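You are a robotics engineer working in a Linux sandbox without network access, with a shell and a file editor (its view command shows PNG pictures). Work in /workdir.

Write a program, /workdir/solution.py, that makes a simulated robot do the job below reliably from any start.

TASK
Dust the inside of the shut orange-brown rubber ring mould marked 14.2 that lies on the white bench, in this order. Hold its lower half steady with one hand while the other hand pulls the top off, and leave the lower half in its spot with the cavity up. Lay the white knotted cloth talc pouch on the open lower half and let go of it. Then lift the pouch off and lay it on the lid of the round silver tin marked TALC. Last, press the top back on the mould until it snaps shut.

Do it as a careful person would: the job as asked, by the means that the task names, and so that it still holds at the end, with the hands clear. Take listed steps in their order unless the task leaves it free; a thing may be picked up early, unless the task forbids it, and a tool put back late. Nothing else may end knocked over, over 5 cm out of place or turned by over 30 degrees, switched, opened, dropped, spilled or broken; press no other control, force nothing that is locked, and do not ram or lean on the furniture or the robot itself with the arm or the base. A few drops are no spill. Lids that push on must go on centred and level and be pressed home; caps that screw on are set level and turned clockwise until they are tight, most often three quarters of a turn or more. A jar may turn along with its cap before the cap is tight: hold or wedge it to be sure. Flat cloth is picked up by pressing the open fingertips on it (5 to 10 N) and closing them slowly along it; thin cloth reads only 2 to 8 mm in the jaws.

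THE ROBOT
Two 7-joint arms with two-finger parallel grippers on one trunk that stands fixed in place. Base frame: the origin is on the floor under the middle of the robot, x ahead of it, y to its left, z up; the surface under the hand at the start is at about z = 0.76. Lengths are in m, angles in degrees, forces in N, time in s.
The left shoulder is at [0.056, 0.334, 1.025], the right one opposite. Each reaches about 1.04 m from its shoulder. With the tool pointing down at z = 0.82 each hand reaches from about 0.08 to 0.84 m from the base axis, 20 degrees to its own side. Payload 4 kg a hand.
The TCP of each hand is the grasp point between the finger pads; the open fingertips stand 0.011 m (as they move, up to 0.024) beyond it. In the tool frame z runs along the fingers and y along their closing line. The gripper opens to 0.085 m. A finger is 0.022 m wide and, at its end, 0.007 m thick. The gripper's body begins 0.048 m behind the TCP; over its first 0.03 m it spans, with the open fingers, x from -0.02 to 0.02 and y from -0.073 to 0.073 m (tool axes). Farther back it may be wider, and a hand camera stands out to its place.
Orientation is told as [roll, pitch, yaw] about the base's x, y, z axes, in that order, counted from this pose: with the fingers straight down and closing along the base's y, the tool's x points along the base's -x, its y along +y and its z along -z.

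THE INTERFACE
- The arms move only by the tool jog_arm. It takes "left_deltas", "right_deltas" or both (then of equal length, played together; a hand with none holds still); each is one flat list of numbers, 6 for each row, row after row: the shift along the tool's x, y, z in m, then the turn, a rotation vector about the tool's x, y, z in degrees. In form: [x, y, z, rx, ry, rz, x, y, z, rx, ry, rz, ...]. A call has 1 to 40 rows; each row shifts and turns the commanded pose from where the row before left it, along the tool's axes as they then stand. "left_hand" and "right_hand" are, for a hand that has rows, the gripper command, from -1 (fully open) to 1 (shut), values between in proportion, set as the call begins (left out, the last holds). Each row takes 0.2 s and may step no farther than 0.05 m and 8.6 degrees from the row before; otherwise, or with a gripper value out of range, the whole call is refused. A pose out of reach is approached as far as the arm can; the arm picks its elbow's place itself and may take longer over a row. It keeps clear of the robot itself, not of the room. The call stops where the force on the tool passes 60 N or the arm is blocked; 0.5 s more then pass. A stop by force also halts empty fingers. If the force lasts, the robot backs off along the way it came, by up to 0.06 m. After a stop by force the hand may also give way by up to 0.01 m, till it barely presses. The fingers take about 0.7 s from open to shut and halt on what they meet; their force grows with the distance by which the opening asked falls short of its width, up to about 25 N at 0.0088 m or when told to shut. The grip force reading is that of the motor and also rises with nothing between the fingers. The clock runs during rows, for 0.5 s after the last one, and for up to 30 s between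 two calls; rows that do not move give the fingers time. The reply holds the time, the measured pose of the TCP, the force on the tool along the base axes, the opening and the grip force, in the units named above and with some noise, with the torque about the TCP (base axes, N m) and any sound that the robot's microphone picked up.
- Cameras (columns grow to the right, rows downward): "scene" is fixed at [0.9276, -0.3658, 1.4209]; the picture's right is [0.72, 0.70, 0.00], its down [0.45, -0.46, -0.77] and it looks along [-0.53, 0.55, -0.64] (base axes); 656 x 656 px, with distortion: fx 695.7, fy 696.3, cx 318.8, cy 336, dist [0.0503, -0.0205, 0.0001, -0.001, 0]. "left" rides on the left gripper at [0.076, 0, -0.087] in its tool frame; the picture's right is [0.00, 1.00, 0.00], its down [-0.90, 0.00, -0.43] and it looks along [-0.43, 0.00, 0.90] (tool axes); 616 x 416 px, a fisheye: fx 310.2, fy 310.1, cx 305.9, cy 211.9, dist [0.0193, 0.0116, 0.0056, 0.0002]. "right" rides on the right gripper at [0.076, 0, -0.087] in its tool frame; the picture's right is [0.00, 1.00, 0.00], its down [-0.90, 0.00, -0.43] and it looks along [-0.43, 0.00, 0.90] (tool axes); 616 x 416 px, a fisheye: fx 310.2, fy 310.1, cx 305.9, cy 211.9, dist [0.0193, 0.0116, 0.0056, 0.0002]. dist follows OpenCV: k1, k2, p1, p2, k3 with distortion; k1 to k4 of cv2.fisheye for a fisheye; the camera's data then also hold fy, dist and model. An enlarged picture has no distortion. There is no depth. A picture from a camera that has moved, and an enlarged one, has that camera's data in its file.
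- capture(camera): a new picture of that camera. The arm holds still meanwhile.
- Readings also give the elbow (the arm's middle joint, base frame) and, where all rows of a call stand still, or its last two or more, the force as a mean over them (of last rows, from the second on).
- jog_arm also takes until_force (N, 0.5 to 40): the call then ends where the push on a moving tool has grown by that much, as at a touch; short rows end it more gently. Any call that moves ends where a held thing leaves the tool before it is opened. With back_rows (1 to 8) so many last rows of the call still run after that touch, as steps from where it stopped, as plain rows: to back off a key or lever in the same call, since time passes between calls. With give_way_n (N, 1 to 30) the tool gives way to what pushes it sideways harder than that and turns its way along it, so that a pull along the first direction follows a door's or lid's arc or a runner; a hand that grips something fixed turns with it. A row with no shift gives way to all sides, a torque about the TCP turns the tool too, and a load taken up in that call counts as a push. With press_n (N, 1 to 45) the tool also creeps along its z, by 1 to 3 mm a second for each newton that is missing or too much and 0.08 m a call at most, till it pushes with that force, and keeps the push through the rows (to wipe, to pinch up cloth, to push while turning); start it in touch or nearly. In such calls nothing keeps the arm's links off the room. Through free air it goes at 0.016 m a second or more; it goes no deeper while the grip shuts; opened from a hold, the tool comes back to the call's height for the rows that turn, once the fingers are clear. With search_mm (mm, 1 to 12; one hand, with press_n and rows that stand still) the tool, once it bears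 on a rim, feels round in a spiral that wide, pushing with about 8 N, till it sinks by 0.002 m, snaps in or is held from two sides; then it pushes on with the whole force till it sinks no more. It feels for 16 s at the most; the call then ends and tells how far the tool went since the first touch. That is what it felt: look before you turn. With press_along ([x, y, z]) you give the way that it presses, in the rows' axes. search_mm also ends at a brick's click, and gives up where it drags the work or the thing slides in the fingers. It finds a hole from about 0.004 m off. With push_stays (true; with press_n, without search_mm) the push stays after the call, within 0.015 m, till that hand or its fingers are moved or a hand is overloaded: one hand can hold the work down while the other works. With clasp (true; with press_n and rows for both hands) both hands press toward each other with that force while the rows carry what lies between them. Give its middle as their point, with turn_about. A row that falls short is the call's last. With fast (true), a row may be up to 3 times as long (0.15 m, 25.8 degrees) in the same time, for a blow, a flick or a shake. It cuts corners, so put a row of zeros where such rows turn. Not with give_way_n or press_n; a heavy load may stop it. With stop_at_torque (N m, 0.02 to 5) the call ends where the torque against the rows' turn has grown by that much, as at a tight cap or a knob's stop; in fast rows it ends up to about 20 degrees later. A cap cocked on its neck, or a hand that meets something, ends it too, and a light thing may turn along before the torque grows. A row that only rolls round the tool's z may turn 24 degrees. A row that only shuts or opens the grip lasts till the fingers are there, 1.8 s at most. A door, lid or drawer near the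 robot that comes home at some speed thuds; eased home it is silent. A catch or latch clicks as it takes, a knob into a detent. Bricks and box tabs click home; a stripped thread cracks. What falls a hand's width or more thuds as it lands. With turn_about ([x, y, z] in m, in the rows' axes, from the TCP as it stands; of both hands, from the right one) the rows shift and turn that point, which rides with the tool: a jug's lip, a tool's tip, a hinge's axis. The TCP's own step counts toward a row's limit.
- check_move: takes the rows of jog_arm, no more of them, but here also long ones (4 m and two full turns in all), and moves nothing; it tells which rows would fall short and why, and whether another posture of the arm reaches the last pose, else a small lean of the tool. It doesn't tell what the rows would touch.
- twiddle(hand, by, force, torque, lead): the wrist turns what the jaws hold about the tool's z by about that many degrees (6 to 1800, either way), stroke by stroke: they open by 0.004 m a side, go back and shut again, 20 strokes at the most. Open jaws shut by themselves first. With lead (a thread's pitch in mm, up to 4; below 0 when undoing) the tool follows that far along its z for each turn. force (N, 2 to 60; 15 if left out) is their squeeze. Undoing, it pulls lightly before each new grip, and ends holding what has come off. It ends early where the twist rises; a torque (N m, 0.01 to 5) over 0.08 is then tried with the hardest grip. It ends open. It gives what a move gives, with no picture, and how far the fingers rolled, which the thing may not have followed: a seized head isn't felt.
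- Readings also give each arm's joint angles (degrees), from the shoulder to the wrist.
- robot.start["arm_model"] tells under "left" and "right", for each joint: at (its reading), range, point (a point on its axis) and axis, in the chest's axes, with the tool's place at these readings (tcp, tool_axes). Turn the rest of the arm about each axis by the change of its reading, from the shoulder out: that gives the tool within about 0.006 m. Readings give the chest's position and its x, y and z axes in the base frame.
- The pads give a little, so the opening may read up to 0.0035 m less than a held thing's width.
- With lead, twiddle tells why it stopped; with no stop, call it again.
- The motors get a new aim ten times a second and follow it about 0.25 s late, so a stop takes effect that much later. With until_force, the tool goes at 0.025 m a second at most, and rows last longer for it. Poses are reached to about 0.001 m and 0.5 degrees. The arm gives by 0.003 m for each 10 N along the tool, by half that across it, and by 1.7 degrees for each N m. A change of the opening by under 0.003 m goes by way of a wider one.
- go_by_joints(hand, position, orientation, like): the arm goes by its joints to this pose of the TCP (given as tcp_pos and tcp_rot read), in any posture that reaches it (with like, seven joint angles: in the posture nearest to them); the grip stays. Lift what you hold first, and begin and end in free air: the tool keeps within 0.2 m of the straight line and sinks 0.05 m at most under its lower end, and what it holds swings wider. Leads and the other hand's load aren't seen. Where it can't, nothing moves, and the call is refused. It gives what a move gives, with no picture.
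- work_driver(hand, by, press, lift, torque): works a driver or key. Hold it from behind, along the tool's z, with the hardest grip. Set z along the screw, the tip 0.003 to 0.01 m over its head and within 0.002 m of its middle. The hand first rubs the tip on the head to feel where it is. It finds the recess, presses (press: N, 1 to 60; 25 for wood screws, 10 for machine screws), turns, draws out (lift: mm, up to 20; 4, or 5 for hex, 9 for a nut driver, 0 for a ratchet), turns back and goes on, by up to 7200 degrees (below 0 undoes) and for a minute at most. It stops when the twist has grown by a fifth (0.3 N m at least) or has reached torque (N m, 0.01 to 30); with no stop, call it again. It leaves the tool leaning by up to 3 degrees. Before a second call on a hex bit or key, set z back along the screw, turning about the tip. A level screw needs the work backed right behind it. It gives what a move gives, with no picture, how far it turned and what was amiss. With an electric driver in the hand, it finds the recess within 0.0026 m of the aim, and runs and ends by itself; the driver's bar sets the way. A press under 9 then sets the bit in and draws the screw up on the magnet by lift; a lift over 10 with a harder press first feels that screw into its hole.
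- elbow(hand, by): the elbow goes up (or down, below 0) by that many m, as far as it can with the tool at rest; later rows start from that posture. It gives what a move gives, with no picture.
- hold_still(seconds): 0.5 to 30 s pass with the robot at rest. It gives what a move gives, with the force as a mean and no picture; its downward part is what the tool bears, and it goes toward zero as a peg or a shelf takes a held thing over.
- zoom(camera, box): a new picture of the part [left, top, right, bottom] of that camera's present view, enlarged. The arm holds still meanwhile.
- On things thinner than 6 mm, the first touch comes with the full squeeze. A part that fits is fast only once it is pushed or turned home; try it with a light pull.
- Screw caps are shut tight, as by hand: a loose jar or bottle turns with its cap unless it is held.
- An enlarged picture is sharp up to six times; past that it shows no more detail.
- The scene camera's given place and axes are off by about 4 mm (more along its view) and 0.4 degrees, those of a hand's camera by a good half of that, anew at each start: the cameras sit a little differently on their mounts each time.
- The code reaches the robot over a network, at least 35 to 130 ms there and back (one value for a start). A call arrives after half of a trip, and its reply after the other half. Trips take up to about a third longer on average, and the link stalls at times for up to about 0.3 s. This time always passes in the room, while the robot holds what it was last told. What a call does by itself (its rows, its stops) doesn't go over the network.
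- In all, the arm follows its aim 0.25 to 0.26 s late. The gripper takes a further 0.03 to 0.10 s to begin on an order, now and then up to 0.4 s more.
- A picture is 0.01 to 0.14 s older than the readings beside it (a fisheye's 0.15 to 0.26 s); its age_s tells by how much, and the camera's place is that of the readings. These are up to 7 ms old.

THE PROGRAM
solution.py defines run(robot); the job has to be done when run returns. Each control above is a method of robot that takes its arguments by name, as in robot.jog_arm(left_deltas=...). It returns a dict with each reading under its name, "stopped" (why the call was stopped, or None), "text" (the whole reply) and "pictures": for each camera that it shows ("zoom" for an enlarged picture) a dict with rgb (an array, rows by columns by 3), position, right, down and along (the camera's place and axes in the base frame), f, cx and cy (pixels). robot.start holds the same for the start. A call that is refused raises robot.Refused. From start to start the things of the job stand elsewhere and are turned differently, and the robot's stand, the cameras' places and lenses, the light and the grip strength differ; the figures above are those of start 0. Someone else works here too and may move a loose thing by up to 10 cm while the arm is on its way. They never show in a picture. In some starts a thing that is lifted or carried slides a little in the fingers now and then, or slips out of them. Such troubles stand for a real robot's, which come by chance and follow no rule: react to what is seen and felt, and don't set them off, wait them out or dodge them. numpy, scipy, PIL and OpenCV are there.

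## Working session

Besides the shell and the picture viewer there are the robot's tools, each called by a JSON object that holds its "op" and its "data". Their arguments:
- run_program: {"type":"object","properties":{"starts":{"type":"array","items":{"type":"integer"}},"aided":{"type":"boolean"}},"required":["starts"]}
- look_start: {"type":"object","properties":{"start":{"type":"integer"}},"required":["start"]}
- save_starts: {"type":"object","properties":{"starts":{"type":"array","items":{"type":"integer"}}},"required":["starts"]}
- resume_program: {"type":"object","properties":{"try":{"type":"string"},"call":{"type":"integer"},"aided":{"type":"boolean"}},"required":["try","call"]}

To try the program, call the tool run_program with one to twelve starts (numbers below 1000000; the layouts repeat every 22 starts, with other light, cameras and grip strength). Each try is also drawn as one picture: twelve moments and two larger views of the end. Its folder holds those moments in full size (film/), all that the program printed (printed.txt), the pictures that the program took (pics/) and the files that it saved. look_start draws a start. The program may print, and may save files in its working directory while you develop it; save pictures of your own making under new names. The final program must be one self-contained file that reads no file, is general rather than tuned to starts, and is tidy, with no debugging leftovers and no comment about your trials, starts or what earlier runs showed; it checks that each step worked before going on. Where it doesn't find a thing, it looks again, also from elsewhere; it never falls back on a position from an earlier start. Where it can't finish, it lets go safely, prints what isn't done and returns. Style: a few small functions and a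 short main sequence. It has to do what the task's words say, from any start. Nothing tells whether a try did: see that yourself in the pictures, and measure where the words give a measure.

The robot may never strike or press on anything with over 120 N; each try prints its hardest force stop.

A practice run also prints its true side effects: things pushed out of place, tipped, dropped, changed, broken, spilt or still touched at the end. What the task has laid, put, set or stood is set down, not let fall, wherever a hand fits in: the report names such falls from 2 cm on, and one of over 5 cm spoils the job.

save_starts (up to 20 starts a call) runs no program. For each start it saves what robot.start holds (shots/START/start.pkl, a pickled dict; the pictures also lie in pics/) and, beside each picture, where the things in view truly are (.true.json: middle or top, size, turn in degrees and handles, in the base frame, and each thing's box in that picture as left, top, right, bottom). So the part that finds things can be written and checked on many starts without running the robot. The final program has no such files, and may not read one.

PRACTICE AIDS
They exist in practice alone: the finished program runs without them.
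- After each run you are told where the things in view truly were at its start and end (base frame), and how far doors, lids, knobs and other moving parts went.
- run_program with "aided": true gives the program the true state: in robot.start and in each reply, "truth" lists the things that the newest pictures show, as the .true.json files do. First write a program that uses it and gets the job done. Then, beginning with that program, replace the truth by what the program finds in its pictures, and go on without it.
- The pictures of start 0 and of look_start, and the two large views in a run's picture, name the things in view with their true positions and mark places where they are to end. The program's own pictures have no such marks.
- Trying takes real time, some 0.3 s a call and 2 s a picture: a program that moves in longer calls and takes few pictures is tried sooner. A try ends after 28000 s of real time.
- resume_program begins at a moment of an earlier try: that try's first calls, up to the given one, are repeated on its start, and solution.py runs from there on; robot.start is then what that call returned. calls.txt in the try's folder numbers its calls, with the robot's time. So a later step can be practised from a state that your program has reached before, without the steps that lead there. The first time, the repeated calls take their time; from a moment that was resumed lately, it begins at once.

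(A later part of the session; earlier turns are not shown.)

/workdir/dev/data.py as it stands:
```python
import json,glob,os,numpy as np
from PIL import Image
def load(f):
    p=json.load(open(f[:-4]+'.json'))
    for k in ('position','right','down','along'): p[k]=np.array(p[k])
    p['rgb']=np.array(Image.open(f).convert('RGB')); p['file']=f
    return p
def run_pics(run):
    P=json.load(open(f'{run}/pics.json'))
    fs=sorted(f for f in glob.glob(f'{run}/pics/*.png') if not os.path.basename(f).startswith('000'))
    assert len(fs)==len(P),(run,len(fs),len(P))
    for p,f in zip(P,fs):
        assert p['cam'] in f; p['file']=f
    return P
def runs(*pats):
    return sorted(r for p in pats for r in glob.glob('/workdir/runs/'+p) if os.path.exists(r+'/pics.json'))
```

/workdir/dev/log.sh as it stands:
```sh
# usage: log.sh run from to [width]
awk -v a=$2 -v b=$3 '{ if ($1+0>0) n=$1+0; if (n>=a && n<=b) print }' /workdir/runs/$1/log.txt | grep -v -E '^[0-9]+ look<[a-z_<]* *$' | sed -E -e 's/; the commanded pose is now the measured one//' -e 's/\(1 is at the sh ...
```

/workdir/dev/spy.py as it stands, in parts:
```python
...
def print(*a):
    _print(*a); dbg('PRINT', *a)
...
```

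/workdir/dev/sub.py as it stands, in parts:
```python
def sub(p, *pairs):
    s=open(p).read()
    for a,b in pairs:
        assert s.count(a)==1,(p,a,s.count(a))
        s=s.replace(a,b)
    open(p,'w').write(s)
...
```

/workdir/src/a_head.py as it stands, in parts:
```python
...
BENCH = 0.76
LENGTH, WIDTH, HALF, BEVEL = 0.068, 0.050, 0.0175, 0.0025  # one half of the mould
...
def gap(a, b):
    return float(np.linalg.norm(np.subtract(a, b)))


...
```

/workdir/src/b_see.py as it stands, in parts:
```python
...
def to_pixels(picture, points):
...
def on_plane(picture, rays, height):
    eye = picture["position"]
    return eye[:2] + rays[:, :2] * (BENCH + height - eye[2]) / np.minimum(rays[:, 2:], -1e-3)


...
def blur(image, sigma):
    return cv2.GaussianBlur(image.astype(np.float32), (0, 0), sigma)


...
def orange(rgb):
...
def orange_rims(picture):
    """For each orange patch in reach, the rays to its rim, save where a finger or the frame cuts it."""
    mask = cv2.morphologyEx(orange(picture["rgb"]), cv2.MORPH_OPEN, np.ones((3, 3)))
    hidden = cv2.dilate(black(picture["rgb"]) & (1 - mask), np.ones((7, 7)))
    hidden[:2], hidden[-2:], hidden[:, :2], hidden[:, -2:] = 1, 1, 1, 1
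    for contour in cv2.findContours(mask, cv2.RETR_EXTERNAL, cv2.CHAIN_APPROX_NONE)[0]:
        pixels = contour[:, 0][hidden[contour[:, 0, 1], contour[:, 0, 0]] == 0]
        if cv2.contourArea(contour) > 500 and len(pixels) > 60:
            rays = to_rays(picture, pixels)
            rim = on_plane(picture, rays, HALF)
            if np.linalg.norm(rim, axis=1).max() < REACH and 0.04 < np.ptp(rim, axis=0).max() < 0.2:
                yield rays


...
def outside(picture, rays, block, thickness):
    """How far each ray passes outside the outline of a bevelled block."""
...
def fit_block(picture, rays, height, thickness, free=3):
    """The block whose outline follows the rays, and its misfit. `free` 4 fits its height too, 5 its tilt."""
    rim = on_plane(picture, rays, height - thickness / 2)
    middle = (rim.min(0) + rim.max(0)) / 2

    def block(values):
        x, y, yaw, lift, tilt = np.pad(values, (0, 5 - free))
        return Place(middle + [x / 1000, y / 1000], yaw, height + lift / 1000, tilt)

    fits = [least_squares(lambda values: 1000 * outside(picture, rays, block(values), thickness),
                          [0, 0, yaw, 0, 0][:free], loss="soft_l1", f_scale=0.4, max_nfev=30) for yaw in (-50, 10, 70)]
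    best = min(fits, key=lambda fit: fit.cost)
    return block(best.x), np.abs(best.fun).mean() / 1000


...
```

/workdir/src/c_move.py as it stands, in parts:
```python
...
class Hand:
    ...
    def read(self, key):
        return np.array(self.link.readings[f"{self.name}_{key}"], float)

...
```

```bash
cd /workdir && ls runs | tail -20 && cat dev/lg.sh dev/sum.sh dev/spy.py dev/e3.py dev/exp.sh && ls runs/033_start1006 runs/033_start1006/pics | head -100
```

```text
023_start8
024_start8
025_start8
026_start1001
026_start1002
026_start1003
026_start1004
026_start1005
026_start1006
026_start1007
026_start321
027_start1006
028_start1006
029_start1006
030_start1005
030_start1006
031_start1005
032_start1005
033_start1002
033_start1006
# usage: lg.sh run from to
bash /workdir/dev/log.sh $1 $2 $3 400 | grep -v -E '^[0-9]+ (look|move<look_ahead|move<view|move<park|move<rise|move<settle)[^=]*$' | sed -E -e 's/ J\[[^]]*\]//' -e 's/ t[0-9.]+ / /' | cut -c1-${4:-200}
# compact summary of spy runs
for r in "$@"; do echo "== $r"; grep -E "heard|PRINT|out of reach|left the tool|blocked|force" /workdir/runs/$r/log.txt | sed -E 's/ [LR] \[.*J\[[^]]*\]//' | cut -c1-200
python3 - <<X
import re
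for h in 'LR':
    J=[eval(m) for l in open('/workdir/runs/$r/log.txt') for m in re.findall(' '+h+r' \[.*? J(\[[^]]*\])',l)]
    print(h,'j4max',max(j[3] for j in J),'j5',min(j[4] for j in J),max(j[4] for j in J),'j6',min(j[5] for j in J),max(j[5] for j in J),'j7',min(j[6] for j in J),max(j[6] for j in J),end=' | ')
print()
X
done


# ======== dev only
import json as _json
_LOG = open('log.txt', 'w')
def dbg(*a):
    _LOG.write(' '.join(str(x) for x in a) + '\n'); _LOG.flush()
_NAMES = {'ring mould': 'low', 'mould top': 'top', 'talc pouch': 'pouch', 'talc tin lid': 'tin'}
class Spy:
    def __init__(s, r):
        s.r = r; s.start = r.start; s.Refused = r.Refused; s.T = {}; s.n = 0; s.last = {}; s.pics = []
        s.note(r.start)
    def note(s, rep):
        out = ''
        for t in rep.get('truth', []):
            k = _NAMES.get(t['name'])
            if k and not (k in ('low','top') and t['centre'][0] > 0.74 and t['centre'][1] > 0.4):
                s.T[k] = t
                v = t['centre'] + [t.get('yaw', 0), t.get('tilt', 0)]
                if k not in s.last or np.abs((np.array(v) - s.last[k]) * [1000, 1000, 1000, 1, 1]).max() > 1.5:
                    s.last[k] = v; out += f' {k}={v}'
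        return out
    def __getattr__(s, name):
        def call(**k):
            import sys
            rep = getattr(s.r, name)(**k); s.n += 1
            f = sys._getframe(1); chain = []
            while f: chain.append(f.f_code.co_name); f = f.f_back
            chain = [c for c in chain[1:] if c not in ('jog', 'call', '<listcomp>', '<genexpr>', 'look_at', 'search', 'attempt', 'look_from')][:3]
            line = f'{s.n} {"<".join(chain)}'
            for h in ('left', 'right'):
                if h + '_deltas' in k:
                    line += f' t{rep["time"]} {h[0].upper()} {rep[h+"_tcp_pos"]} {rep[h+"_tcp_rot"]} F{rep[h+"_contact_force"]} w{rep[h+"_gripper_width"]} g{rep[h+"_finger_force"]} J{[round(a) for a in rep.get(h+"_joint angles", [])]}'
            ex = [l for l in rep['text'].split('\n') if not l.startswith(('time', 'left_', 'right_', 'chest', 'left joints', 'right joints'))] if name == 'jog_arm' or 'heard' in rep['text'] else []
            ex = [l for l in ex if not l.startswith('stops so far')]
            ex = ['TOUCH' if 'as much as was asked' in l else l for l in ex]
            dbg(line, ex or '', s.note(rep))
            if name in ('capture', 'zoom'):
                s.pics.append({'n': s.n, 'cam': k['camera'], 'why': chain, 'truth': dict(s.T), 'tag': getattr(Spy, 'tag', '')}); _json.dump(s.pics, open('pics.json', 'w'))
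            return rep
        return call
def _wrap(name):
    f = globals()[name]
    def g(*a, **k):
        r = f(*a, **k)
        def fmt(x):
            if isinstance(x, Place): return f'({x.xy[0]:.4f} {x.xy[1]:.4f} yaw {x.yaw:.1f} h {x.height:.4f} t {x.tilt:.1f})'
            if isinstance(x, tuple): return ' '.join(fmt(y) for y in x)
            return str(x)
        dbg('   >', name, fmt(r))
        return r
    globals()[name] = g
for _n in ('find_shut_mould', 'find_halves', 'find_heap', 'find_pouch', 'find_tin', 'aim_top'): _wrap(_n)
_print = print
def print(*a):
    _print(*a); dbg('PRINT', *a)
_run = run
def run(robot):
    global SPY
    SPY = Spy(robot)
    _run(SPY)
def truth_place(k):
    t = SPY.T[k]; return np.array(t['centre']), t.get('yaw'), t.get('tilt')

OFF = {}
def fool(name, attr):
    f = globals()[name]
    def g(job):
        f(job)
        if OFF.get(name):
            o = OFF[name].pop(0)
            if o:
                for a in attr:
                    p = getattr(job, a); setattr(job, a, p._replace(xy=p.xy + o))
                print('fooled', name, o)
    g.__name__ = name
    globals()[name] = g
fool('survey_mould', ['lower', 'top']); fool('locate_pouch', ['pouch']); fool('locate_tin', ['tin']); fool('locate_mould', ['lower', 'top'])

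def exp(job):
    far = SPY.T['low']['centre'][0] > 0.55
    def do(step):
        print(step.__name__, attempt(job, step), *[(k, truth_place(k)[0].tolist(), truth_place(k)[1]) for k in ('low', 'top', 'pouch', 'tin')])
    OFF['survey_mould'] = [(0.02, 0.04) if far else (-0.03, -0.03)]
    do(open_mould)
    OFF['locate_pouch'] = [(0.05, 0) if far else (0, 0.04)]
    do(dust_mould)
    OFF['locate_tin'] = [(-0.06, 0.04) if far else (0.0, -0.04)]
    do(put_pouch_on_tin)
    OFF['locate_mould'] = [(0.02, -0.02) if far else (0.0, 0.02)]
    do(shut_mould)
# usage: exp.sh file  -> solution.py = src + spy helpers + experiment (defines exp(job))
cd /workdir; cat src/a_head.py src/b_see.py src/c_move.py src/d_job.py > solution.py
cat $1 >> solution.py
cat >> solution.py <<'X'

def run(robot):
    job = Job(robot)
    exp(job)
X
cat dev/spy.py >> solution.py
runs/033_start1006:
calls.txt
film
film.png
log.txt
pics
pics.json
printed.txt
solution.py

runs/033_start1006/pics:
000_left.json
000_left.png
000_right.json
000_right.png
000_scene.json
000_scene.png
002_right.json
002_right.png
004_right.json
004_right.png
006_right.json
006_right.png
010_right.json
010_right.png
025_right.json
025_right.png
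034_right.json
034_right.png
073_right.json
073_right.png
075_right.json
075_right.png
079_left.json
079_left.png
081_left.json
081_left.png
083_left.json
083_left.png
086_left.json
086_left.png
088_left.json
088_left.png
090_left.json
090_left.png
103_right.json
103_right.png
107_left.json
107_left.png
109_left.json
109_left.png
111_left.json
111_left.png
113_left.json
113_left.png
115_left.json
115_left.png
118_left.json
118_left.png
131_left.json
131_left.png
134_left.json
134_left.png
136_left.json
136_left.png
138_left.json
138_left.png
140_left.json
140_left.png
143_left.json
143_left.png
145_left.json
145_left.png
147_left.json
147_left.png
160_left.json
160_left.png
162_left.json
162_left.png
164_left.json
164_left.png
166_left.json
166_left.png
168_left.json
168_left.png
181_left.json
181_left.png
183_left.json
183_left.png
185_left.json
185_left.png
189_right.json
189_right.png
195_right.json
195_right.png
205_right.json
205_right.png
212_right.json
212_right.png
221_right.json
```

```bash
cd /workdir && bash dev/lg.sh 033_start1006 160 215 220 | head -70; ls runs/033_start1006/pics | sed -n 80,140p | grep png | tr '\n' ' '; python3 -c "
import json
for i,p in enumerate(json.load(open('runs/033_start1006/pics.json'))): print(i,p['n'],p['cam'],p['why'])" | sed -n 34,48p
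```

```text
160 move<grip_top R [0.5596, -0.1966, 0.821] [0.1, 0.0, -110.3] F[1.3, 0.4, 0.5] w0.0848 g0.1  
161 shift<creep R [0.5558, -0.1962, 0.7883] [-0.1, 0.0, -110.3] F[0.7, -1.1, 1.9] w0.0848 g0.3 ['TOUCH'] 
PRINT shut_mould: the right hand met something
162 shift<let_go R [0.554, -0.1977, 0.8336] [0.1, -0.1, -110.2] F[0.3, 0.0, -0.3] w0.0848 g0.1  
   > find_halves (0.5762 -0.0715 yaw -20.1 h 0.0175 t 0.0) (0.5376 -0.1767 yaw -20.6 h 0.0175 t 0.0)
166 move<grip_top R [0.5366, -0.1777, 0.8214] [-0.3, -0.2, -110.8] F[1.1, 0.3, 0.2] w0.0848 g0.1  
167 shift<creep R [0.538, -0.1777, 0.7823] [-0.3, -0.2, -110.7] F[-0.4, -0.2, -0.4] w0.0848 g0.0  
169 grip<grip_half R [0.5376, -0.1767, 0.7816] [0.0, 0.2, -110.7] F[0.5, -0.1, 0.2] w0.0706 g0.1  
170 grip<grip_half R [0.5378, -0.1768, 0.7817] [0.1, 0.2, -110.7] F[0.6, -0.9, 0.1] w0.068 g3.1  
171 grip<grip_half R [0.5378, -0.1768, 0.7819] [0.1, 0.2, -110.7] F[-0.1, 0.1, 1.2] w0.068 g32.2  
172 shift<shut_mould R [0.537, -0.1776, 0.8112] [0.0, 0.2, -110.7] F[0.0, -0.4, -0.4] w0.068 g32.8   top=[0.537, -0.177, 0.798, -110.0, 0]
173 move<shut_mould R [0.5539, -0.1316, 0.8119] [0.0, 0.1, -110.1] F[0.1, -0.2, -0.7] w0.068 g32.6   top=[0.554, -0.131, 0.799, -110.0, 0]
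PRINT shut_mould: the top is askew in the fingers
175 shift<touch_down R [0.5541, -0.1322, 0.7819] [0.0, 0.1, -110.2] F[0.4, -0.6, 0.3] w0.068 g31.9 ['TOUCH']  top=[0.554, -0.132, 0.769, -110.0, 0]
176 grip<let_go R [0.5541, -0.1322, 0.782] [0.0, 0.1, -110.2] F[0.2, 0.1, -0.3] w0.0852 g0.0  
177 shift<let_go R [0.5552, -0.1317, 0.8266] [0.1, 0.2, -110.2] F[0.3, 1.0, 0.1] w0.0852 g0.0  
   > find_halves (0.5757 -0.0717 yaw -20.1 h 0.0175 t 0.0) (0.5539 -0.1311 yaw -20.1 h 0.0175 t 0.0)
181 move<grip_top R [0.554, -0.1314, 0.8214] [0.0, 0.1, -110.0] F[0.1, -0.4, -0.3] w0.0852 g0.0  
182 shift<creep R [0.5539, -0.131, 0.7828] [0.0, 0.1, -110.0] F[0.1, -0.5, 0.6] w0.0852 g0.1  
184 grip<grip_half R [0.5539, -0.1309, 0.7811] [0.0, 0.1, -110.0] F[0.4, -1.0, -0.3] w0.0711 g0.2  
185 grip<grip_half R [0.554, -0.1311, 0.7813] [0.0, 0.1, -110.0] F[0.3, 0.0, 0.7] w0.0681 g2.1  
186 grip<grip_half R [0.554, -0.1311, 0.7815] [0.0, 0.1, -110.0] F[-0.3, 0.1, 0.8] w0.0681 g31.9  
187 shift<shut_mould R [0.5544, -0.1302, 0.8113] [0.0, 0.1, -110.0] F[0.1, -1.3, 0.2] w0.0681 g32.1   top=[0.554, -0.131, 0.799, -110.0, 0]
188 move<shut_mould R [0.5537, -0.1328, 0.8108] [-0.3, -0.3, -110.5] F[-0.1, -0.5, -1.3] w0.0681 g32.3   top=[0.553, -0.134, 0.798, -110.0, 1]
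PRINT shut_mould: the top is askew in the fingers
190 shift<touch_down R [0.5522, -0.1321, 0.7817] [-0.3, -0.3, -110.5] F[-0.1, -0.7, -0.7] w0.0681 g32.2 ['TOUCH']  top=[0.552, -0.133, 0.769, -110.0, 0]
191 grip<let_go R [0.5527, -0.1329, 0.7818] [-0.3, -0.3, -110.5] F[-0.2, 0.2, -0.1] w0.0852 g0.0  
192 shift<let_go R [0.5531, -0.1334, 0.8275] [-0.2, -0.2, -110.5] F[-1.0, 0.3, 0.7] w0.0852 g0.1  
   > find_halves (0.5758 -0.0717 yaw -20.1 h 0.0175 t 0.0) (0.5516 -0.1322 yaw -20.8 h 0.0175 t 0.0)
196 move<grip_top R [0.5517, -0.1317, 0.8215] [-0.2, 0.1, -110.7] F[-0.1, -0.1, -0.3] w0.0852 g0.1  
197 shift<creep R [0.5498, -0.1327, 0.7825] [-0.2, 0.1, -110.7] F[0.1, -0.1, -0.2] w0.0852 g0.1  
202 grip<grip_half R [0.5518, -0.1324, 0.7812] [-0.2, 0.2, -110.7] F[0.4, 0.4, 0.3] w0.0715 g0.1  
203 grip<grip_half R [0.5519, -0.1325, 0.7813] [-0.2, 0.2, -110.7] F[0.6, -1.2, 0.4] w0.068 g3.0  
204 grip<grip_half R [0.5519, -0.1325, 0.7815] [-0.2, 0.2, -110.7] F[0.8, 0.4, -0.1] w0.068 g28.9  
205 shift<shut_mould R [0.551, -0.1311, 0.8118] [-0.2, 0.2, -110.7] F[-0.5, -0.6, 0.3] w0.068 g29.0   top=[0.551, -0.132, 0.799, -110.0, 0]
206 move<shut_mould R [0.5533, -0.1325, 0.8111] [0.2, -0.2, -110.2] F[-0.1, -0.3, -0.4] w0.068 g28.4   top=[0.553, -0.133, 0.799, -110.0, 1]
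PRINT shut_mould: the top is askew in the fingers
208 shift<touch_down R [0.5537, -0.1337, 0.7817] [0.2, -0.1, -110.2] F[0.0, -1.2, -0.2] w0.068 g28.7 ['TOUCH']  top=[0.554, -0.134, 0.769, -110.0, 0]
209 grip<let_go R [0.5537, -0.1336, 0.7817] [0.2, -0.2, -110.2] F[0.7, -0.9, 0.5] w0.0852 g0.1  
210 shift<let_go R [0.5548, -0.1332, 0.8268] [0.2, -0.1, -110.2] F[0.0, 1.4, 0.2] w0.0852 g0.1  
   > find_halves (0.5759 -0.0716 yaw -20.1 h 0.0175 t 0.0) (0.5533 -0.1336 yaw -20.3 h 0.0175 t 0.0)
214 move<grip_top R [0.5533, -0.1329, 0.822] [0.2, 0.0, -110.2] F[-0.8, -0.3, -0.3] w0.0852 g0.1  
215 shift<creep R [0.5536, -0.1342, 0.7833] [0.3, 0.0, -110.2] F[0.0, 0.2, -0.9] w0.0852 g0.0  
185_left.png 189_right.png 195_right.png 205_right.png 212_right.png 221_right.png 228_right.png 241_right.png 247_right.png 257_right.png 263_right.png 275_right.png 281_right.png 295_right.png 302_right.png 311_right.png 318_right.png 329_right.png 336_right.png 345_right.png 33 141 left ['look', 'look_ahead', 'locate_pouch']
34 152 left ['look', 'look_ahead', 'locate_pouch']
35 154 left ['look', 'look_ahead', 'locate_pouch']
36 156 left ['look', 'look_ahead', 'locate_pouch']
37 159 right ['look', 'view', 'locate_mould']
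38 165 right ['look', 'view', 'locate_mould']
39 174 right ['look', 'aim_top', 'g']
40 180 right ['look', 'view', 'locate_mould']
41 189 right ['look', 'aim_top', 'g']
42 195 right ['look', 'view', 'locate_mould']
43 207 right ['look', 'aim_top', 'g']
44 213 right ['look', 'view', 'locate_mould']
45 222 right ['look', 'aim_top', 'g']
46 228 right ['look', 'view', 'locate_mould']
47 239 right ['look', 'aim_top', 'g']
```

View /workdir/runs/033_start1006/pics/205_right.png

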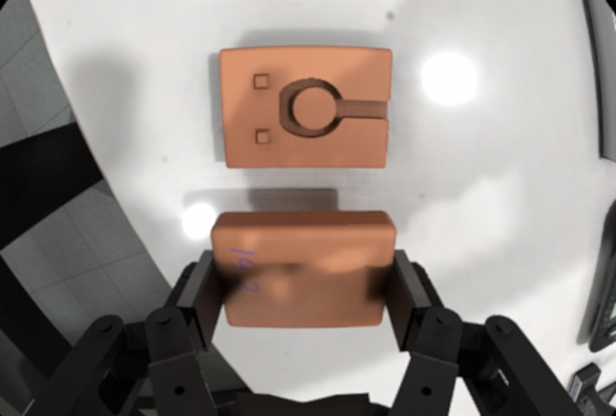

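```bash
cd /workdir && cat runs/033_start1006/pics/205_right.json; ls dev; grep -n "def load" -A14 dev/*.py | head -60
```

```text
{"position": [0.5803, -0.0599, 0.8996], "right": [0.9387, -0.3447, -0.0006], "down": [-0.3113, -0.8485, 0.428], "along": [-0.148, -0.4015, -0.9038], "f": 310.2, "cx": 305.9, "cy": 211.9, "fy": 310.1, "dist": [0.0193, 0.0116, 0.0056, 0.0002], "model": "fisheye", "age_s": 0.175}build.sh
collect.py
data.py
e1.py
e2.py
e3.py
e4.py
e5.py
e6.py
exp.sh
last.sh
last_spy.py
lg.sh
lib.py
log.sh
mont.py
moved.py
panel.py
pops.py
spy.py
st.py
sub.py
sum.sh
t1.py
t2.py
t3.py
t4.py
t5.py
t6.py
t7.py
t8.py
tab.py
vis.py
dev/data.py:3:def load(f):
dev/data.py-4-    p=json.load(open(f[:-4]+'.json'))
dev/data.py-5-    for k in ('position','right','down','along'): p[k]=np.array(p[k])
dev/data.py-6-    p['rgb']=np.array(Image.open(f).convert('RGB')); p['file']=f
dev/data.py-7-    return p
dev/data.py-8-def run_pics(run):
dev/data.py-9-    P=json.load(open(f'{run}/pics.json'))
dev/data.py-10-    fs=sorted(f for f in glob.glob(f'{run}/pics/*.png') if not os.path.basename(f).startswith('000'))
dev/data.py-11-    assert len(fs)==len(P),(run,len(fs),len(P))
dev/data.py-12-    for p,f in zip(P,fs):
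dev/data.py-13-        assert p['cam'] in f; p['file']=f
dev/data.py-14-    return P
dev/data.py-15-def runs(*pats):
dev/data.py-16-    return sorted(r for p in pats for r in glob.glob('/workdir/runs/'+p) if os.path.exists(r+'/pics.json'))
```

```bash
cd /workdir && cat > dev/t9.py <<'X'
import sys; sys.path.insert(0,'dev')
exec(open('src/a_head.py').read()+open('src/b_see.py').read())
from data import *
P=run_pics('runs/033_start1006')
for p in P:
    if p['why'][1]!='aim_top': continue
    pic=load(p['file'])
    t=p['truth']['top']
    rims=sorted(orange_rims(pic), key=lambda rays: gap(on_plane(pic, rays, 2*HALF).mean(0), t['centre'][:2]))
    print(p['file'][-14:], [len(r) for r in rims], t['centre'], t.get('yaw'), t.get('tilt'))
    print('  ',fit_block(pic, rims[0], 0.8115-BENCH-0.007, HALF, free=5))
X
python3 dev/t9.py
```

```text
/205_right.png [523, 558] [0.554, -0.131, 0.799] -110.0 0
   (Place(xy=array([ 0.55324518, -0.13152461]), yaw=np.float64(-19.827778000866832), height=np.float64(0.044495411787288726), tilt=np.float64(-0.9184762122823299)), np.float64(0.002289156022926461))
/221_right.png [500, 566] [0.553, -0.134, 0.798] -110.0 1
   (Place(xy=array([ 0.55235886, -0.13420252]), yaw=np.float64(-20.12264023963723), height=np.float64(0.04347224496955604), tilt=np.float64(-0.7340627652640626)), np.float64(0.002053511986642766))
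/241_right.png [517, 564] [0.553, -0.134, 0.799] -110.0 1
   (Place(xy=array([ 0.55218373, -0.13443409]), yaw=np.float64(-20.338614386048047), height=np.float64(0.043981184637902807), tilt=np.float64(-1.1035718500735234)), np.float64(0.00219675753399612))
/257_right.png [484, 563] [0.552, -0.134, 0.799] -110.0 1
   (Place(xy=array([ 0.55137944, -0.13521656]), yaw=np.float64(-20.755079046399686), height=np.float64(0.04469006888386295), tilt=np.float64(-0.11912372571135552)), np.float64(0.0018582226687831457))
/275_right.png [531, 568] [0.554, -0.134, 0.798] -109.0 1
   (Place(xy=array([ 0.55325993, -0.13431132]), yaw=np.float64(-18.930520160401944), height=np.float64(0.0430316617739103), tilt=np.float64(-0.9611285279368569)), np.float64(0.0023263285297766686))
/295_right.png [503, 564] [0.554, -0.132, 0.797] -110.0 0
   (Place(xy=array([ 0.55326578, -0.13247398]), yaw=np.float64(-19.814788292706936), height=np.float64(0.042602580214339), tilt=np.float64(-0.8488223675037071)), np.float64(0.00231506103377894))
/311_right.png [498, 560] [0.554, -0.134, 0.799] -110.0 0
   (Place(xy=array([ 0.5526187 , -0.13428544]), yaw=np.float64(-20.318512772506917), height=np.float64(0.044172134880702686), tilt=np.float64(-0.7055234668173991)), np.float64(0.0020806458483386098))
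/329_right.png [507, 561] [0.553, -0.133, 0.799] -110.0 1
   (Place(xy=array([ 0.55240995, -0.13323849]), yaw=np.float64(-19.877720402024423), height=np.float64(0.044246966735072425), tilt=np.float64(-1.14944936970109)), np.float64(0.0020409420979846764))
/345_right.png [511, 564] [0.554, -0.134, 0.798] -110.0 0
   (Place(xy=array([ 0.55269957, -0.13435104]), yaw=np.float64(-20.099245712031742), height=np.float64(0.0438396804669479), tilt=np.float64(-0.6663850726455597)), np.float64(0.002060972287184901))
```

```bash
cd /workdir && cat > dev/t10.py <<'X'
import sys; sys.path.insert(0,'dev')
exec(open('src/a_head.py').read()+open('src/b_see.py').read())
from data import *
pic=load('runs/033_start1006/pics/205_right.png')
rims=sorted(orange_rims(pic), key=lambda rays: gap(on_plane(pic, rays, 2*HALF).mean(0), [0.554,-0.131]))
b,m=fit_block(pic, rims[0], 0.8115-BENCH-0.007, HALF, free=5)
res=outside(pic,rims[0],b,HALF)
px=to_pixels(pic,pic['position']+rims[0])
im=cv2.resize(pic['rgb'],None,fx=3,fy=3,interpolation=cv2.INTER_CUBIC)
for (x,y),r in zip(px,res):
    cv2.circle(im,(int(x*3+1),int(y*3+1)),2,(0,255,0) if abs(r)<0.001 else (255,0,0) if r>0 else (0,0,255),-1)
Image.fromarray(im[550:1100,500:1350]).save('/tmp/a.png')
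X
python3 dev/t10.py
```

```text
(no output)
```

View /tmp/a.png

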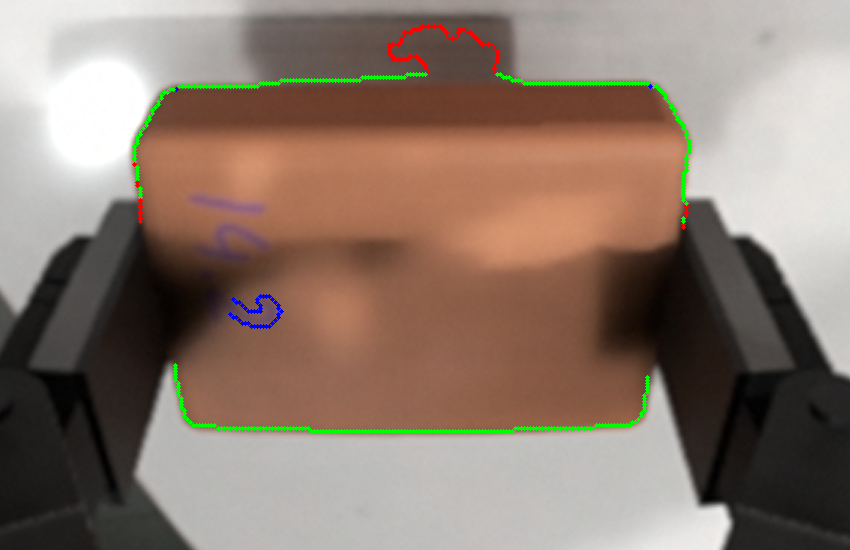

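```bash
cd /workdir && for f in t5 t6 t7 t8; do echo "## $f"; cat dev/$f.py; done; nproc; ls runs | wc -l
```

```text
## t5
import sys,pickle,json,time
sys.path.insert(0,'dev')
from vis import *
from PIL import Image
ims=[]
for i,c in [(1,'left'),(14,'left'),(6,'left'),(38,'left')]:
    s=pickle.load(open(f'shots/{i}/start.pkl','rb')); d={}
    m,h,sc=find_pouch(s['pictures'][c],[0.6,0.1],0.35,dbg=d)
    a=d['rgb'].copy(); q=((m-d['grid'][0,0])*1000).astype(int); cv2.circle(a,(q[1],q[0]),6,(255,0,0),-1)
    ims.append(np.vstack([a,np.dstack([(d['cloth']*255).astype(np.uint8)]*3)]))
Image.fromarray(np.hstack(ims)).resize((1600,800)).save('view/a.png')
## t6
import sys; sys.path.insert(0,'/workdir/dev')
exec(open('/workdir/src/a_head.py').read()+open('/workdir/src/b_see.py').read())
from data import *
def fmt(b,m,T): 
    e=1000*(b.xy-T['centre'][:2]); return f"[{e[0]:5.1f} {e[1]:5.1f} yaw {nearest_turn(b.yaw-T['yaw']-90,0):4.1f} h {1000*b.height:4.1f} t {b.tilt:4.1f} m {1000*m:.2f}]"
for r in runs('011_start11','011_start18','011_start15','011_start19','011_start9'):
    print(r)
    P=[p for p in run_pics(r) if p['cam']=='right']
    shift=np.zeros(3); est=[]
    for i,p in enumerate(P):
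        pic=load(p['file']); ax=lens(pic)[2]; pic['position']=pic['position']+shift@ax
        out=[]
        for rays in orange_rims(pic):
            c=on_plane(pic,rays,HALF).mean(0)
            k=min(('low','top'),key=lambda k:gap(p['truth'][k]['centre'][:2],c)); T=p['truth'][k]
            if gap(T['centre'][:2],c)>0.1: out.append('STRAY'); continue
            if p['tag'] in('calib','hold','end'):
                b,m=fit_block(pic,rays,2*HALF,2*HALF,4 if i<2 else 3); out.append(fmt(b,m,T)+f" flat m {1000*fit_block(pic,rays,HALF,HALF)[1]:.2f}")
                if i<2: est.append(above(b.xy,b.height))
            elif p['tag']=='held' and k=='top':
                b,m=fit_block(pic,rays,0.04,HALF,5); out.append('held'+fmt(b,m,T)+f"({1000*(T['centre'][2]+0.00875-BENCH):.0f})")
            elif p['tag']!='pulled':
                b,m=fit_block(pic,rays,HALF,HALF); out.append(k+fmt(b,m,T)+f" d {cavity_detail(pic,b):.4f} tall m {1000*fit_block(pic,rays,2*HALF,2*HALF)[1]:.2f}")
        if i==1:
            c=above(np.mean(est,0)[:2],2*HALF); shift=ax@(c-est[1]); out.append(f'shift {(1000*shift).round(1)}')
        if out and i<12: print(' ',p['tag'],*out)
## t7
import sys; sys.path.insert(0,'/workdir/dev')
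exec(open('/workdir/src/a_head.py').read()+open('/workdir/src/b_see.py').read().replace("    if score < 0.4:","    D.update(score=score,heights=heights,m0=middle)\n    if score < 0.1:"))
from data import *
from multiprocessing import Pool
cv2.setNumThreads(1)
D={}
def one(job):
    r,tri=job
    pics=[load(p['file']) for p in tri]; near=pics[0]['position'][:2]+[0.04,0]
    T=tri[-1]['truth']['pouch']; c=np.array(T['centre'])
    cc=np.array(T['corners'])[:,:2]; cc-=cc.mean(0); v=np.linalg.svd(cc)[2][0]; ty=bearing(v)
    p=find_pouch(pics,near); off=gap(near,c[:2])
    s=f"{r[-11:]} n{tri[0]['n']:3d} off {1000*off:3.0f} score {D['score']:.2f} "
    if p:
        e=p.xy-c[:2]; s+=f"along {1000*e@heading(ty):4.0f} across {1000*e@heading(ty+90):4.0f} yaw {nearest_turn(p.yaw-ty,0):4.0f} h {1000*p.height:.1f} rel {1000*(p.height-(c[2]-0.778)):.1f}"
    h=D['heights']; im=cv2.applyColorMap(np.uint8(h/0.09*255),cv2.COLORMAP_JET)[...,::-1]*(h>0)[...,None]
    return s,cv2.resize(np.uint8(im[::-1,::-1]),(170,170),interpolation=cv2.INTER_AREA),off,D['score'],(None if not p else (1000*e@heading(ty),1000*e@heading(ty+90),nearest_turn(p.yaw-ty,0),1000*(p.height-(c[2]-0.778))))
if __name__=='__main__':
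    jobs=[]
    for r in runs(*sys.argv[2:]):
        P=[p for p in run_pics(r) if p['cam']=='left' and 'locate_pouch' in p['why']]
        i=0
        while i+2<len(P):
            if P[i+2]['n']-P[i]['n']==4: jobs.append((r,P[i:i+3])); i+=3
            else: i+=1
    res=Pool(4).map(one,jobs)
    if sys.argv[1]=='all':
        for x in res: print(x[0])
    else:
        for x in res:
            if x[4] is None or (x[2]<0.14 and (x[3]<0.5 or abs(x[4][0])>12 or abs(x[4][1])>8 or abs(x[4][2])>10)) or (x[2]>0.2 and x[3]>0.25 and abs(x[4][1])>30): print(x[0])
        E=np.array([x[4] for x in res if x[2]<0.045 and x[4]]); print(len(E),'mean',E.mean(0).round(1),'sd',E.std(0).round(1),'max',np.abs(E-E.mean(0)).max(0).round(1),'min score',min(x[3] for x in res if x[2]<0.045))
    tiles=[x[1] for x in res][:48]
    while len(tiles)%8: tiles.append(tiles[0]*0)
    Image.fromarray(np.vstack([np.hstack(tiles[i:i+8]) for i in range(0,len(tiles),8)])).save('/workdir/view/a.png')
## t8
import sys; sys.path.insert(0,'dev')
from data import *
exec(open('src/a_head.py').read()+open('src/b_see.py').read())
for r in runs(*sys.argv[1:]):
    for p in run_pics(r):
        if 'locate_mould' not in p['why']: continue
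        pic=load(p['file'])
        for rays in orange_rims(pic):
            s,sm=fit_block(pic,rays,2*HALF,2*HALF); h,hm=fit_block(pic,rays,HALF,HALF); f,fm=fit_block(pic,rays,2*HALF,2*HALF,4)
            T=p['truth']; shut='top' in T and T['top']['centre'][2]>0.78
            print(r[-11:],p['n'],'SHUT' if shut else 'open','camz %.3f'%pic['position'][2],'stack %.2f half %.2f free %.2f h %.1f'%(sm*1e3,hm*1e3,fm*1e3,f.height*1e3),'det %.3f %.3f'%(cavity_detail(pic,s),cavity_detail(pic,h)), s.xy.round(3))
2
65
```

```bash
cd /workdir && cat > dev/t11.py <<'X'
import sys; sys.path.insert(0,'dev')
exec(open('src/a_head.py').read()+open('src/b_see.py').read())
from data import *
seen=set()
for r in runs('*'):
    st=r.split('_')[-1]
    if st in seen: continue
    try: P=run_pics(r)
    except AssertionError: continue
    P=[p for p in P if p['why'][1]=='aim_top'] or [p for p in P if 'locate_mould' in p['why']]
    if not P: continue
    seen.add(st)
    pic=load(P[0]['file'])
    red, green, blue = cv2.split(blur(pic['rgb'], 0.7))
    total = red + green + blue + 12
    warmth = (red - blue) / total
    white = np.median(warmth[total >= np.percentile(total, 70)])
    m=cv2.erode(orange(pic['rgb']),np.ones((7,7)))>0
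    print(st,P[0]['why'][1],'white %.3f'%white, np.percentile(warmth[m]-white,[1,5,25,50,75,95]).round(3))
X
python3 dev/t11.py
```

```text
start0 locate_mould white 0.023 [0.165 0.169 0.182 0.192 0.198 0.222]
start1 aim_top white 0.044 [0.202 0.213 0.235 0.245 0.268 0.307]
start14 aim_top white 0.021 [0.192 0.201 0.212 0.217 0.238 0.291]Traceback (most recent call last):
  File "/workdir/dev/t11.py", line 19, in <module>
    print(st,P[0]['why'][1],'white %.3f'%white, np.percentile(warmth[m]-white,[1,5,25,50,75,95]).round(3))
                                                ~~~~~~~~~~~~~^^^^^^^^^^^^^^^^^^^^^^^^^^^^^^^^^^^
    return _quantile_unchecked(
        a, q, axis, out, overwrite_input, method, keepdims, weights)
    return _ureduce(a,
                    func=_quantile_ureduce_func,
    ...<5 lines>...
                    overwrite_input=overwrite_input,
                    method=method)
    r = func(a, **kwargs)
    result = _quantile(arr,
                       quantiles=q,
    ...<2 lines>...
                       out=out,
                       weights=wgt)
    slices_having_nans = np.isnan(arr[-1, ...])
                                  ~~~^^^^^^^^^
IndexError: index -1 is out of bounds for axis 0 with size 0
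```

```bash
cd /workdir && sed -i 's/^    print(st,/    if m.sum()>500: print(st,/' dev/t11.py && python3 dev/t11.py
```

```text
start0 locate_mould white 0.023 [0.165 0.169 0.182 0.192 0.198 0.222]
start1 aim_top white 0.044 [0.202 0.213 0.235 0.245 0.268 0.307]
start14 aim_top white 0.021 [0.192 0.201 0.212 0.217 0.238 0.291]
start3 locate_mould white 0.001 [0.178 0.181 0.191 0.202 0.207 0.218]
start4 aim_top white 0.042 [0.143 0.2   0.212 0.217 0.235 0.286]
start7 aim_top white 0.016 [0.139 0.199 0.208 0.214 0.232 0.281]
start9 aim_top white 0.012 [0.195 0.205 0.216 0.223 0.244 0.295]
start15 aim_top white 0.032 [0.195 0.204 0.215 0.221 0.243 0.296]
start23 aim_top white 0.013 [0.193 0.203 0.213 0.219 0.24  0.302]
start27 aim_top white 0.027 [0.155 0.201 0.213 0.221 0.24  0.294]
start39 aim_top white 0.018 [0.145 0.198 0.209 0.215 0.236 0.285]
start8 aim_top white 0.000 [0.171 0.202 0.215 0.222 0.24  0.301]
start104 aim_top white 0.026 [0.173 0.203 0.213 0.219 0.24  0.297]
start210 aim_top white 0.041 [0.175 0.203 0.214 0.22  0.242 0.294]
start321 aim_top white 0.013 [0.158 0.2   0.211 0.218 0.237 0.292]
start430 aim_top white 0.017 [0.163 0.201 0.211 0.217 0.236 0.292]
start545 aim_top white 0.001 [0.197 0.204 0.213 0.22  0.242 0.285]
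start1001 aim_top white 0.015 [0.109 0.2   0.21  0.215 0.22  0.266]
start1002 aim_top white 0.019 [0.128 0.202 0.213 0.22  0.228 0.303]
start1003 aim_top white 0.060 [0.147 0.197 0.207 0.213 0.232 0.29 ]
start1004 aim_top white -0.010 [0.186 0.197 0.206 0.211 0.227 0.27 ]
start1005 aim_top white 0.006 [0.185 0.199 0.21  0.216 0.235 0.28 ]
start1006 aim_top white 0.004 [0.137 0.196 0.205 0.21  0.23  0.277]
start1007 aim_top white 0.021 [0.192 0.203 0.212 0.218 0.24  0.289]
```

```bash
cd /workdir && cat > dev/t12.py <<'X'
import sys,pickle; sys.path.insert(0,'dev')
src=open('src/a_head.py').read()+open('src/b_see.py').read()
exec(src)
from data import *
from multiprocessing import Pool
cv2.setNumThreads(1)
def one(p):
    pic=load(p['file']); T=p['truth']; out=[]
    if 'top' not in T or 'low' not in T: return out
    top,low=np.array(T['top']['centre']),np.array(T['low']['centre'])
    held=p['why'][1]=='aim_top'
    shut=gap(top[:2],low[:2])<0.002 and top[2]>0.78
    for rays in orange_rims(pic):
        c=on_plane(pic,rays,2*HALF if held else HALF).mean(0)
        k='top' if gap(c,top[:2])<gap(c,low[:2]) else 'low'; t=top if k=='top' else low
        if gap(c,t[:2])>0.08: continue
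        if held and k=='top':
            b,m=fit_block(pic,rays,top[2]-BENCH+HALF/2,HALF,5); out.append(('held',m,0,b.xy-t[:2],b.height-(top[2]-BENCH+HALF/2),p['file'])); continue
        s,sm=fit_block(pic,rays,2*HALF,2*HALF); h,hm=fit_block(pic,rays,HALF,HALF)
        apart=not reach(top,T['top'].get('yaw',0),low) 
        if shut: out.append(('shut',sm,hm,s.xy-t[:2],0,p['file']))
        elif held or (top[2]<0.771 and gap(top[:2],low[:2])>0.058): out.append(('half',hm,sm,h.xy-t[:2],0,p['file']))
        else: out.append(('heap',hm,sm,h.xy-t[:2],0,p['file']))
    return out
def reach(*a): return False
if __name__=='__main__':
    J=[]
    for r in runs('01[5-9]*','02*','03*'):
        try: P=run_pics(r)
        except AssertionError: continue
        P=[p for p in P if p['cam']=='right' and (p['why'][1]=='aim_top' or 'locate_mould' in p['why'])]
        J+=P[:14]
    R=[x for o in Pool(2).map(one,J) for x in o]
    pickle.dump(R,open('/tmp/R_%s.pkl'%sys.argv[1],'wb'))
    for kind in ('held','shut','half','heap'):
        A=[x for x in R if x[0]==kind]
        if not A: continue
        q=[0,5,50,95,99,100]
        print(kind,len(A),'own',(1000*np.percentile([x[1] for x in A],q)).round(2),'other',(1000*np.percentile([x[2] for x in A],q)).round(2),'h',(1000*np.percentile([x[4] for x in A],[0,50,100])).round(1))
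        if kind!='heap': print('   worst',[(x[5][14:].replace('/pics',''),round(1000*x[1],2)) for x in sorted(A,key=lambda x:-x[1])[:5]])
X
time python3 dev/t12.py old
```

```text
held 31 own [0.17 0.21 0.34 2.13 2.26 2.29] other [0. 0. 0. 0. 0. 0.] h [-6.  -0.6  8.5]
   worst [('033_start1006/205_right.png', np.float64(2.29)), ('033_start1006/241_right.png', np.float64(2.2)), ('033_start1006/221_right.png', np.float64(2.05)), ('033_start1006/257_right.png', np.float64(1.86)), ('026_start1001/134_right.png', np.float64(0.67))]
shut 38 own [0.17 0.2  0.32 1.04 1.43 1.55] other [0.78 1.6  2.41 3.89 4.48 4.63] h [0. 0. 0.]
   worst [('020_start27/007_right.png', np.float64(1.55)), ('020_start27/144_right.png', np.float64(1.22)), ('020_start19/007_right.png', np.float64(1.0)), ('021_start19/144_right.png', np.float64(0.96)), ('020_start19/009_right.png', np.float64(0.87))]
half 269 own [0.16 0.19 0.58 1.72 5.62 6.88] other [1.34 2.32 4.27 5.61 6.79 7.81] h [0. 0. 0.]
   worst [('030_start1006/255_right.png', np.float64(6.88)), ('031_start1005/277_right.png', np.float64(6.14)), ('031_start1005/275_right.png', np.float64(5.8)), ('031_start1005/292_right.png', np.float64(5.54)), ('031_start1005/290_right.png', np.float64(5.22))]
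heap 19 own [ 5.53  5.7   7.3  12.61 12.62 12.63] other [3.41 3.44 4.16 9.83 9.86 9.86] h [0. 0. 0.]
real	0m51.022s
user	1m35.721s
sys	0m1.620s
```

```bash
cd /workdir && cat dev/sub.py && python3 - <<'X'
exec(open('dev/sub.py').read())
sub('src/b_see.py',("""    white = np.median(warmth[total >= np.percentile(total, 70)])
    hue = (green - blue) / np.maximum(red - blue, 1)
    return np.uint8((warmth > white + 0.09) & (hue > 0.08) & (hue < 0.62) & (total > 60))
""","""    warmth -= np.median(warmth[total >= np.percentile(total, 70)])
    hue = (green - blue) / np.maximum(red - blue, 1)
    core = np.uint8((warmth > 0.15) & (hue > 0.08) & (hue < 0.62) & (total > 60))
    core = cv2.morphologyEx(core, cv2.MORPH_OPEN, np.ones((3, 3)))
    return cv2.dilate(core, np.ones((5, 5))) & (warmth > 0.09) & (total > 60)  # shadows take on a weaker tint
"""),
("""    mask = cv2.morphologyEx(orange(picture["rgb"]), cv2.MORPH_OPEN, np.ones((3, 3)))
""","""    mask = orange(picture["rgb"])
"""),
("return block(best.x), np.abs(best.fun).mean() / 1000","return block(best.x), np.minimum(np.abs(best.fun), 4).mean() / 1000"))
X
python3 dev/t12.py new
```

```text
def sub(p, *pairs):
    s=open(p).read()
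    for a,b in pairs:
        assert s.count(a)==1,(p,a,s.count(a))
        s=s.replace(a,b)
    open(p,'w').write(s)
def between(p,a,b,new):
    s=open(p).read(); i=s.index(a); j=s.index(b,i)
    open(p,'w').write(s[:i]+new+s[j:])
held 31 own [0.17 0.19 0.25 0.72 0.74 0.75] other [0. 0. 0. 0. 0. 0.] h [-6.  -0.7  8.5]
   worst [('033_start1006/257_right.png', np.float64(0.75)), ('033_start1006/221_right.png', np.float64(0.74)), ('033_start1006/241_right.png', np.float64(0.71)), ('026_start1002/152_right.png', np.float64(0.4)), ('033_start1006/205_right.png', np.float64(0.36))]
shut 38 own [0.17 0.2  0.32 1.04 1.33 1.4 ] other [0.78 1.6  2.38 3.45 3.6  3.63] h [0. 0. 0.]
   worst [('020_start27/007_right.png', np.float64(1.4)), ('020_start27/144_right.png', np.float64(1.23)), ('020_start19/007_right.png', np.float64(1.0)), ('021_start19/144_right.png', np.float64(0.96)), ('020_start19/009_right.png', np.float64(0.87))]
half 267 own [0.16 0.19 0.57 1.42 2.45 2.9 ] other [1.33 2.11 2.81 3.05 3.1  3.34] h [0. 0. 0.]
   worst [('030_start1006/255_right.png', np.float64(2.9)), ('031_start1005/288_right.png', np.float64(2.87)), ('031_start1005/277_right.png', np.float64(2.67)), ('031_start1005/275_right.png', np.float64(2.33)), ('020_start27/134_right.png', np.float64(2.27))]
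heap 19 own [3.22 3.24 3.6  4.   4.   4.  ] other [2.13 2.31 2.71 3.92 3.98 4.  ] h [0. 0. 0.]
```

```bash
cd /workdir && for r in runs/02[1-9]* runs/03*; do echo "$r $(grep -c 'find_halves' $r/log.txt) none: $(grep 'find_halves' $r/log.txt | grep -c None)"; done; python3 - <<'X'
import pickle,numpy as np
R=pickle.load(open('/tmp/R_new.pkl','rb'))
for x in R:
    if x[0] in('half','shut') and x[1]>0.001: print(x[0],x[5][14:].replace('/pics',''),round(1000*x[1],2),(1000*x[3]).round(1))
X
```

```text
runs/021_start104 5 none: 0
runs/021_start19 5 none: 0
runs/021_start210 5 none: 0
runs/021_start321 9 none: 0
runs/021_start430 5 none: 0
runs/021_start545 5 none: 0
runs/022_start321 18 none: 8
runs/023_start8 0 none: 0
runs/024_start8 0 none: 0
runs/025_start8 0 none: 0
runs/026_start1001 6 none: 0
runs/026_start1002 6 none: 0
runs/026_start1003 5 none: 0
runs/026_start1004 7 none: 1
runs/026_start1005 5 none: 0
runs/026_start1006 5 none: 0
runs/026_start1007 5 none: 0
runs/026_start321 5 none: 0
runs/027_start1006 0 none: 0
runs/028_start1006 0 none: 0
runs/029_start1006 0 none: 0
runs/030_start1005 9 none: 0
runs/030_start1006 28 none: 16
runs/031_start1005 10 none: 8
runs/032_start1005 6 none: 0
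runs/033_start1002 13 none: 0
runs/033_start1006 15 none: 0
shut 020_start19/007_right.png 1.0 [-2.5 -1.6]
half 020_start23/105_right.png 1.15 [-4.4 -0.4]
half 020_start23/107_right.png 1.07 [-3.3 -0.1]
shut 020_start27/007_right.png 1.4 [4.5 0.1]
half 020_start27/053_right.png 1.25 [2.1 1. ]
half 020_start27/055_right.png 1.23 [2.1 1.4]
half 020_start27/123_right.png 1.24 [1.8 1.2]
half 020_start27/134_right.png 2.27 [2.4 1.7]
shut 020_start27/144_right.png 1.23 [2.2 2. ]
half 021_start19/054_right.png 1.13 [-0.1  0.2]
half 021_start19/056_right.png 1.16 [-0.6  0.3]
half 021_start19/124_right.png 1.28 [-0.4  0.1]
half 021_start210/051_right.png 1.27 [-1.6  1.6]
half 021_start210/053_right.png 1.33 [-1.8  1.9]
half 021_start210/121_right.png 1.17 [-1.7  1.4]
half 021_start210/136_right.png 1.02 [-1.1 -0.3]
half 021_start430/046_right.png 1.15 [ 2.3 -2.3]
half 021_start430/048_right.png 1.36 [ 2.3 -1.6]
half 021_start430/117_right.png 1.1 [ 2.4 -2.2]
half 021_start545/046_right.png 1.05 [ 0. -2.]
half 026_start1004/052_right.png 1.19 [-1.   1.1]
half 026_start1004/054_right.png 1.17 [-1.1  2. ]
half 026_start1004/128_right.png 1.01 [-1.2  2.3]
half 026_start1004/168_right.png 1.22 [-0.6  1.6]
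half 026_start1007/057_right.png 1.1 [-1.2 -0.5]
half 030_start1006/247_right.png 1.12 [-0.9 -0. ]
half 030_start1006/249_right.png 1.11 [-1.6  0.7]
half 030_start1006/251_right.png 1.45 [-0.8 -0.3]
half 030_start1006/251_right.png 1.81 [-0.7  0.1]
half 030_start1006/253_right.png 1.13 [-0.3  2.9]
half 030_start1006/253_right.png 2.09 [-1.  -0.3]
half 030_start1006/255_right.png 1.79 [-0.5 -0.4]
half 030_start1006/255_right.png 2.9 [ -2.8 -29.2]
half 030_start1006/257_right.png 1.22 [-1.8  2.4]
half 030_start1006/257_right.png 1.82 [-1.   0.9]
half 030_start1006/259_right.png 1.48 [-2.2  1.9]
half 030_start1006/259_right.png 1.47 [-2.   0.4]
half 030_start1006/262_right.png 1.02 [-0.3  0.4]
half 030_start1006/262_right.png 1.06 [-0.4  0.4]
half 031_start1005/275_right.png 2.33 [ -3.8 -36.5]
half 031_start1005/277_right.png 1.01 [-2.  -2.5]
half 031_start1005/277_right.png 2.67 [2.9 7.2]
half 031_start1005/280_right.png 1.06 [-1.3 -3.9]
half 031_start1005/284_right.png 1.33 [-1.2 -5.4]
half 031_start1005/288_right.png 2.87 [ -4.  -47.1]
half 031_start1005/290_right.png 1.68 [-1.2 -1.1]
half 031_start1005/292_right.png 1.7 [-1.8 -0.7]
```

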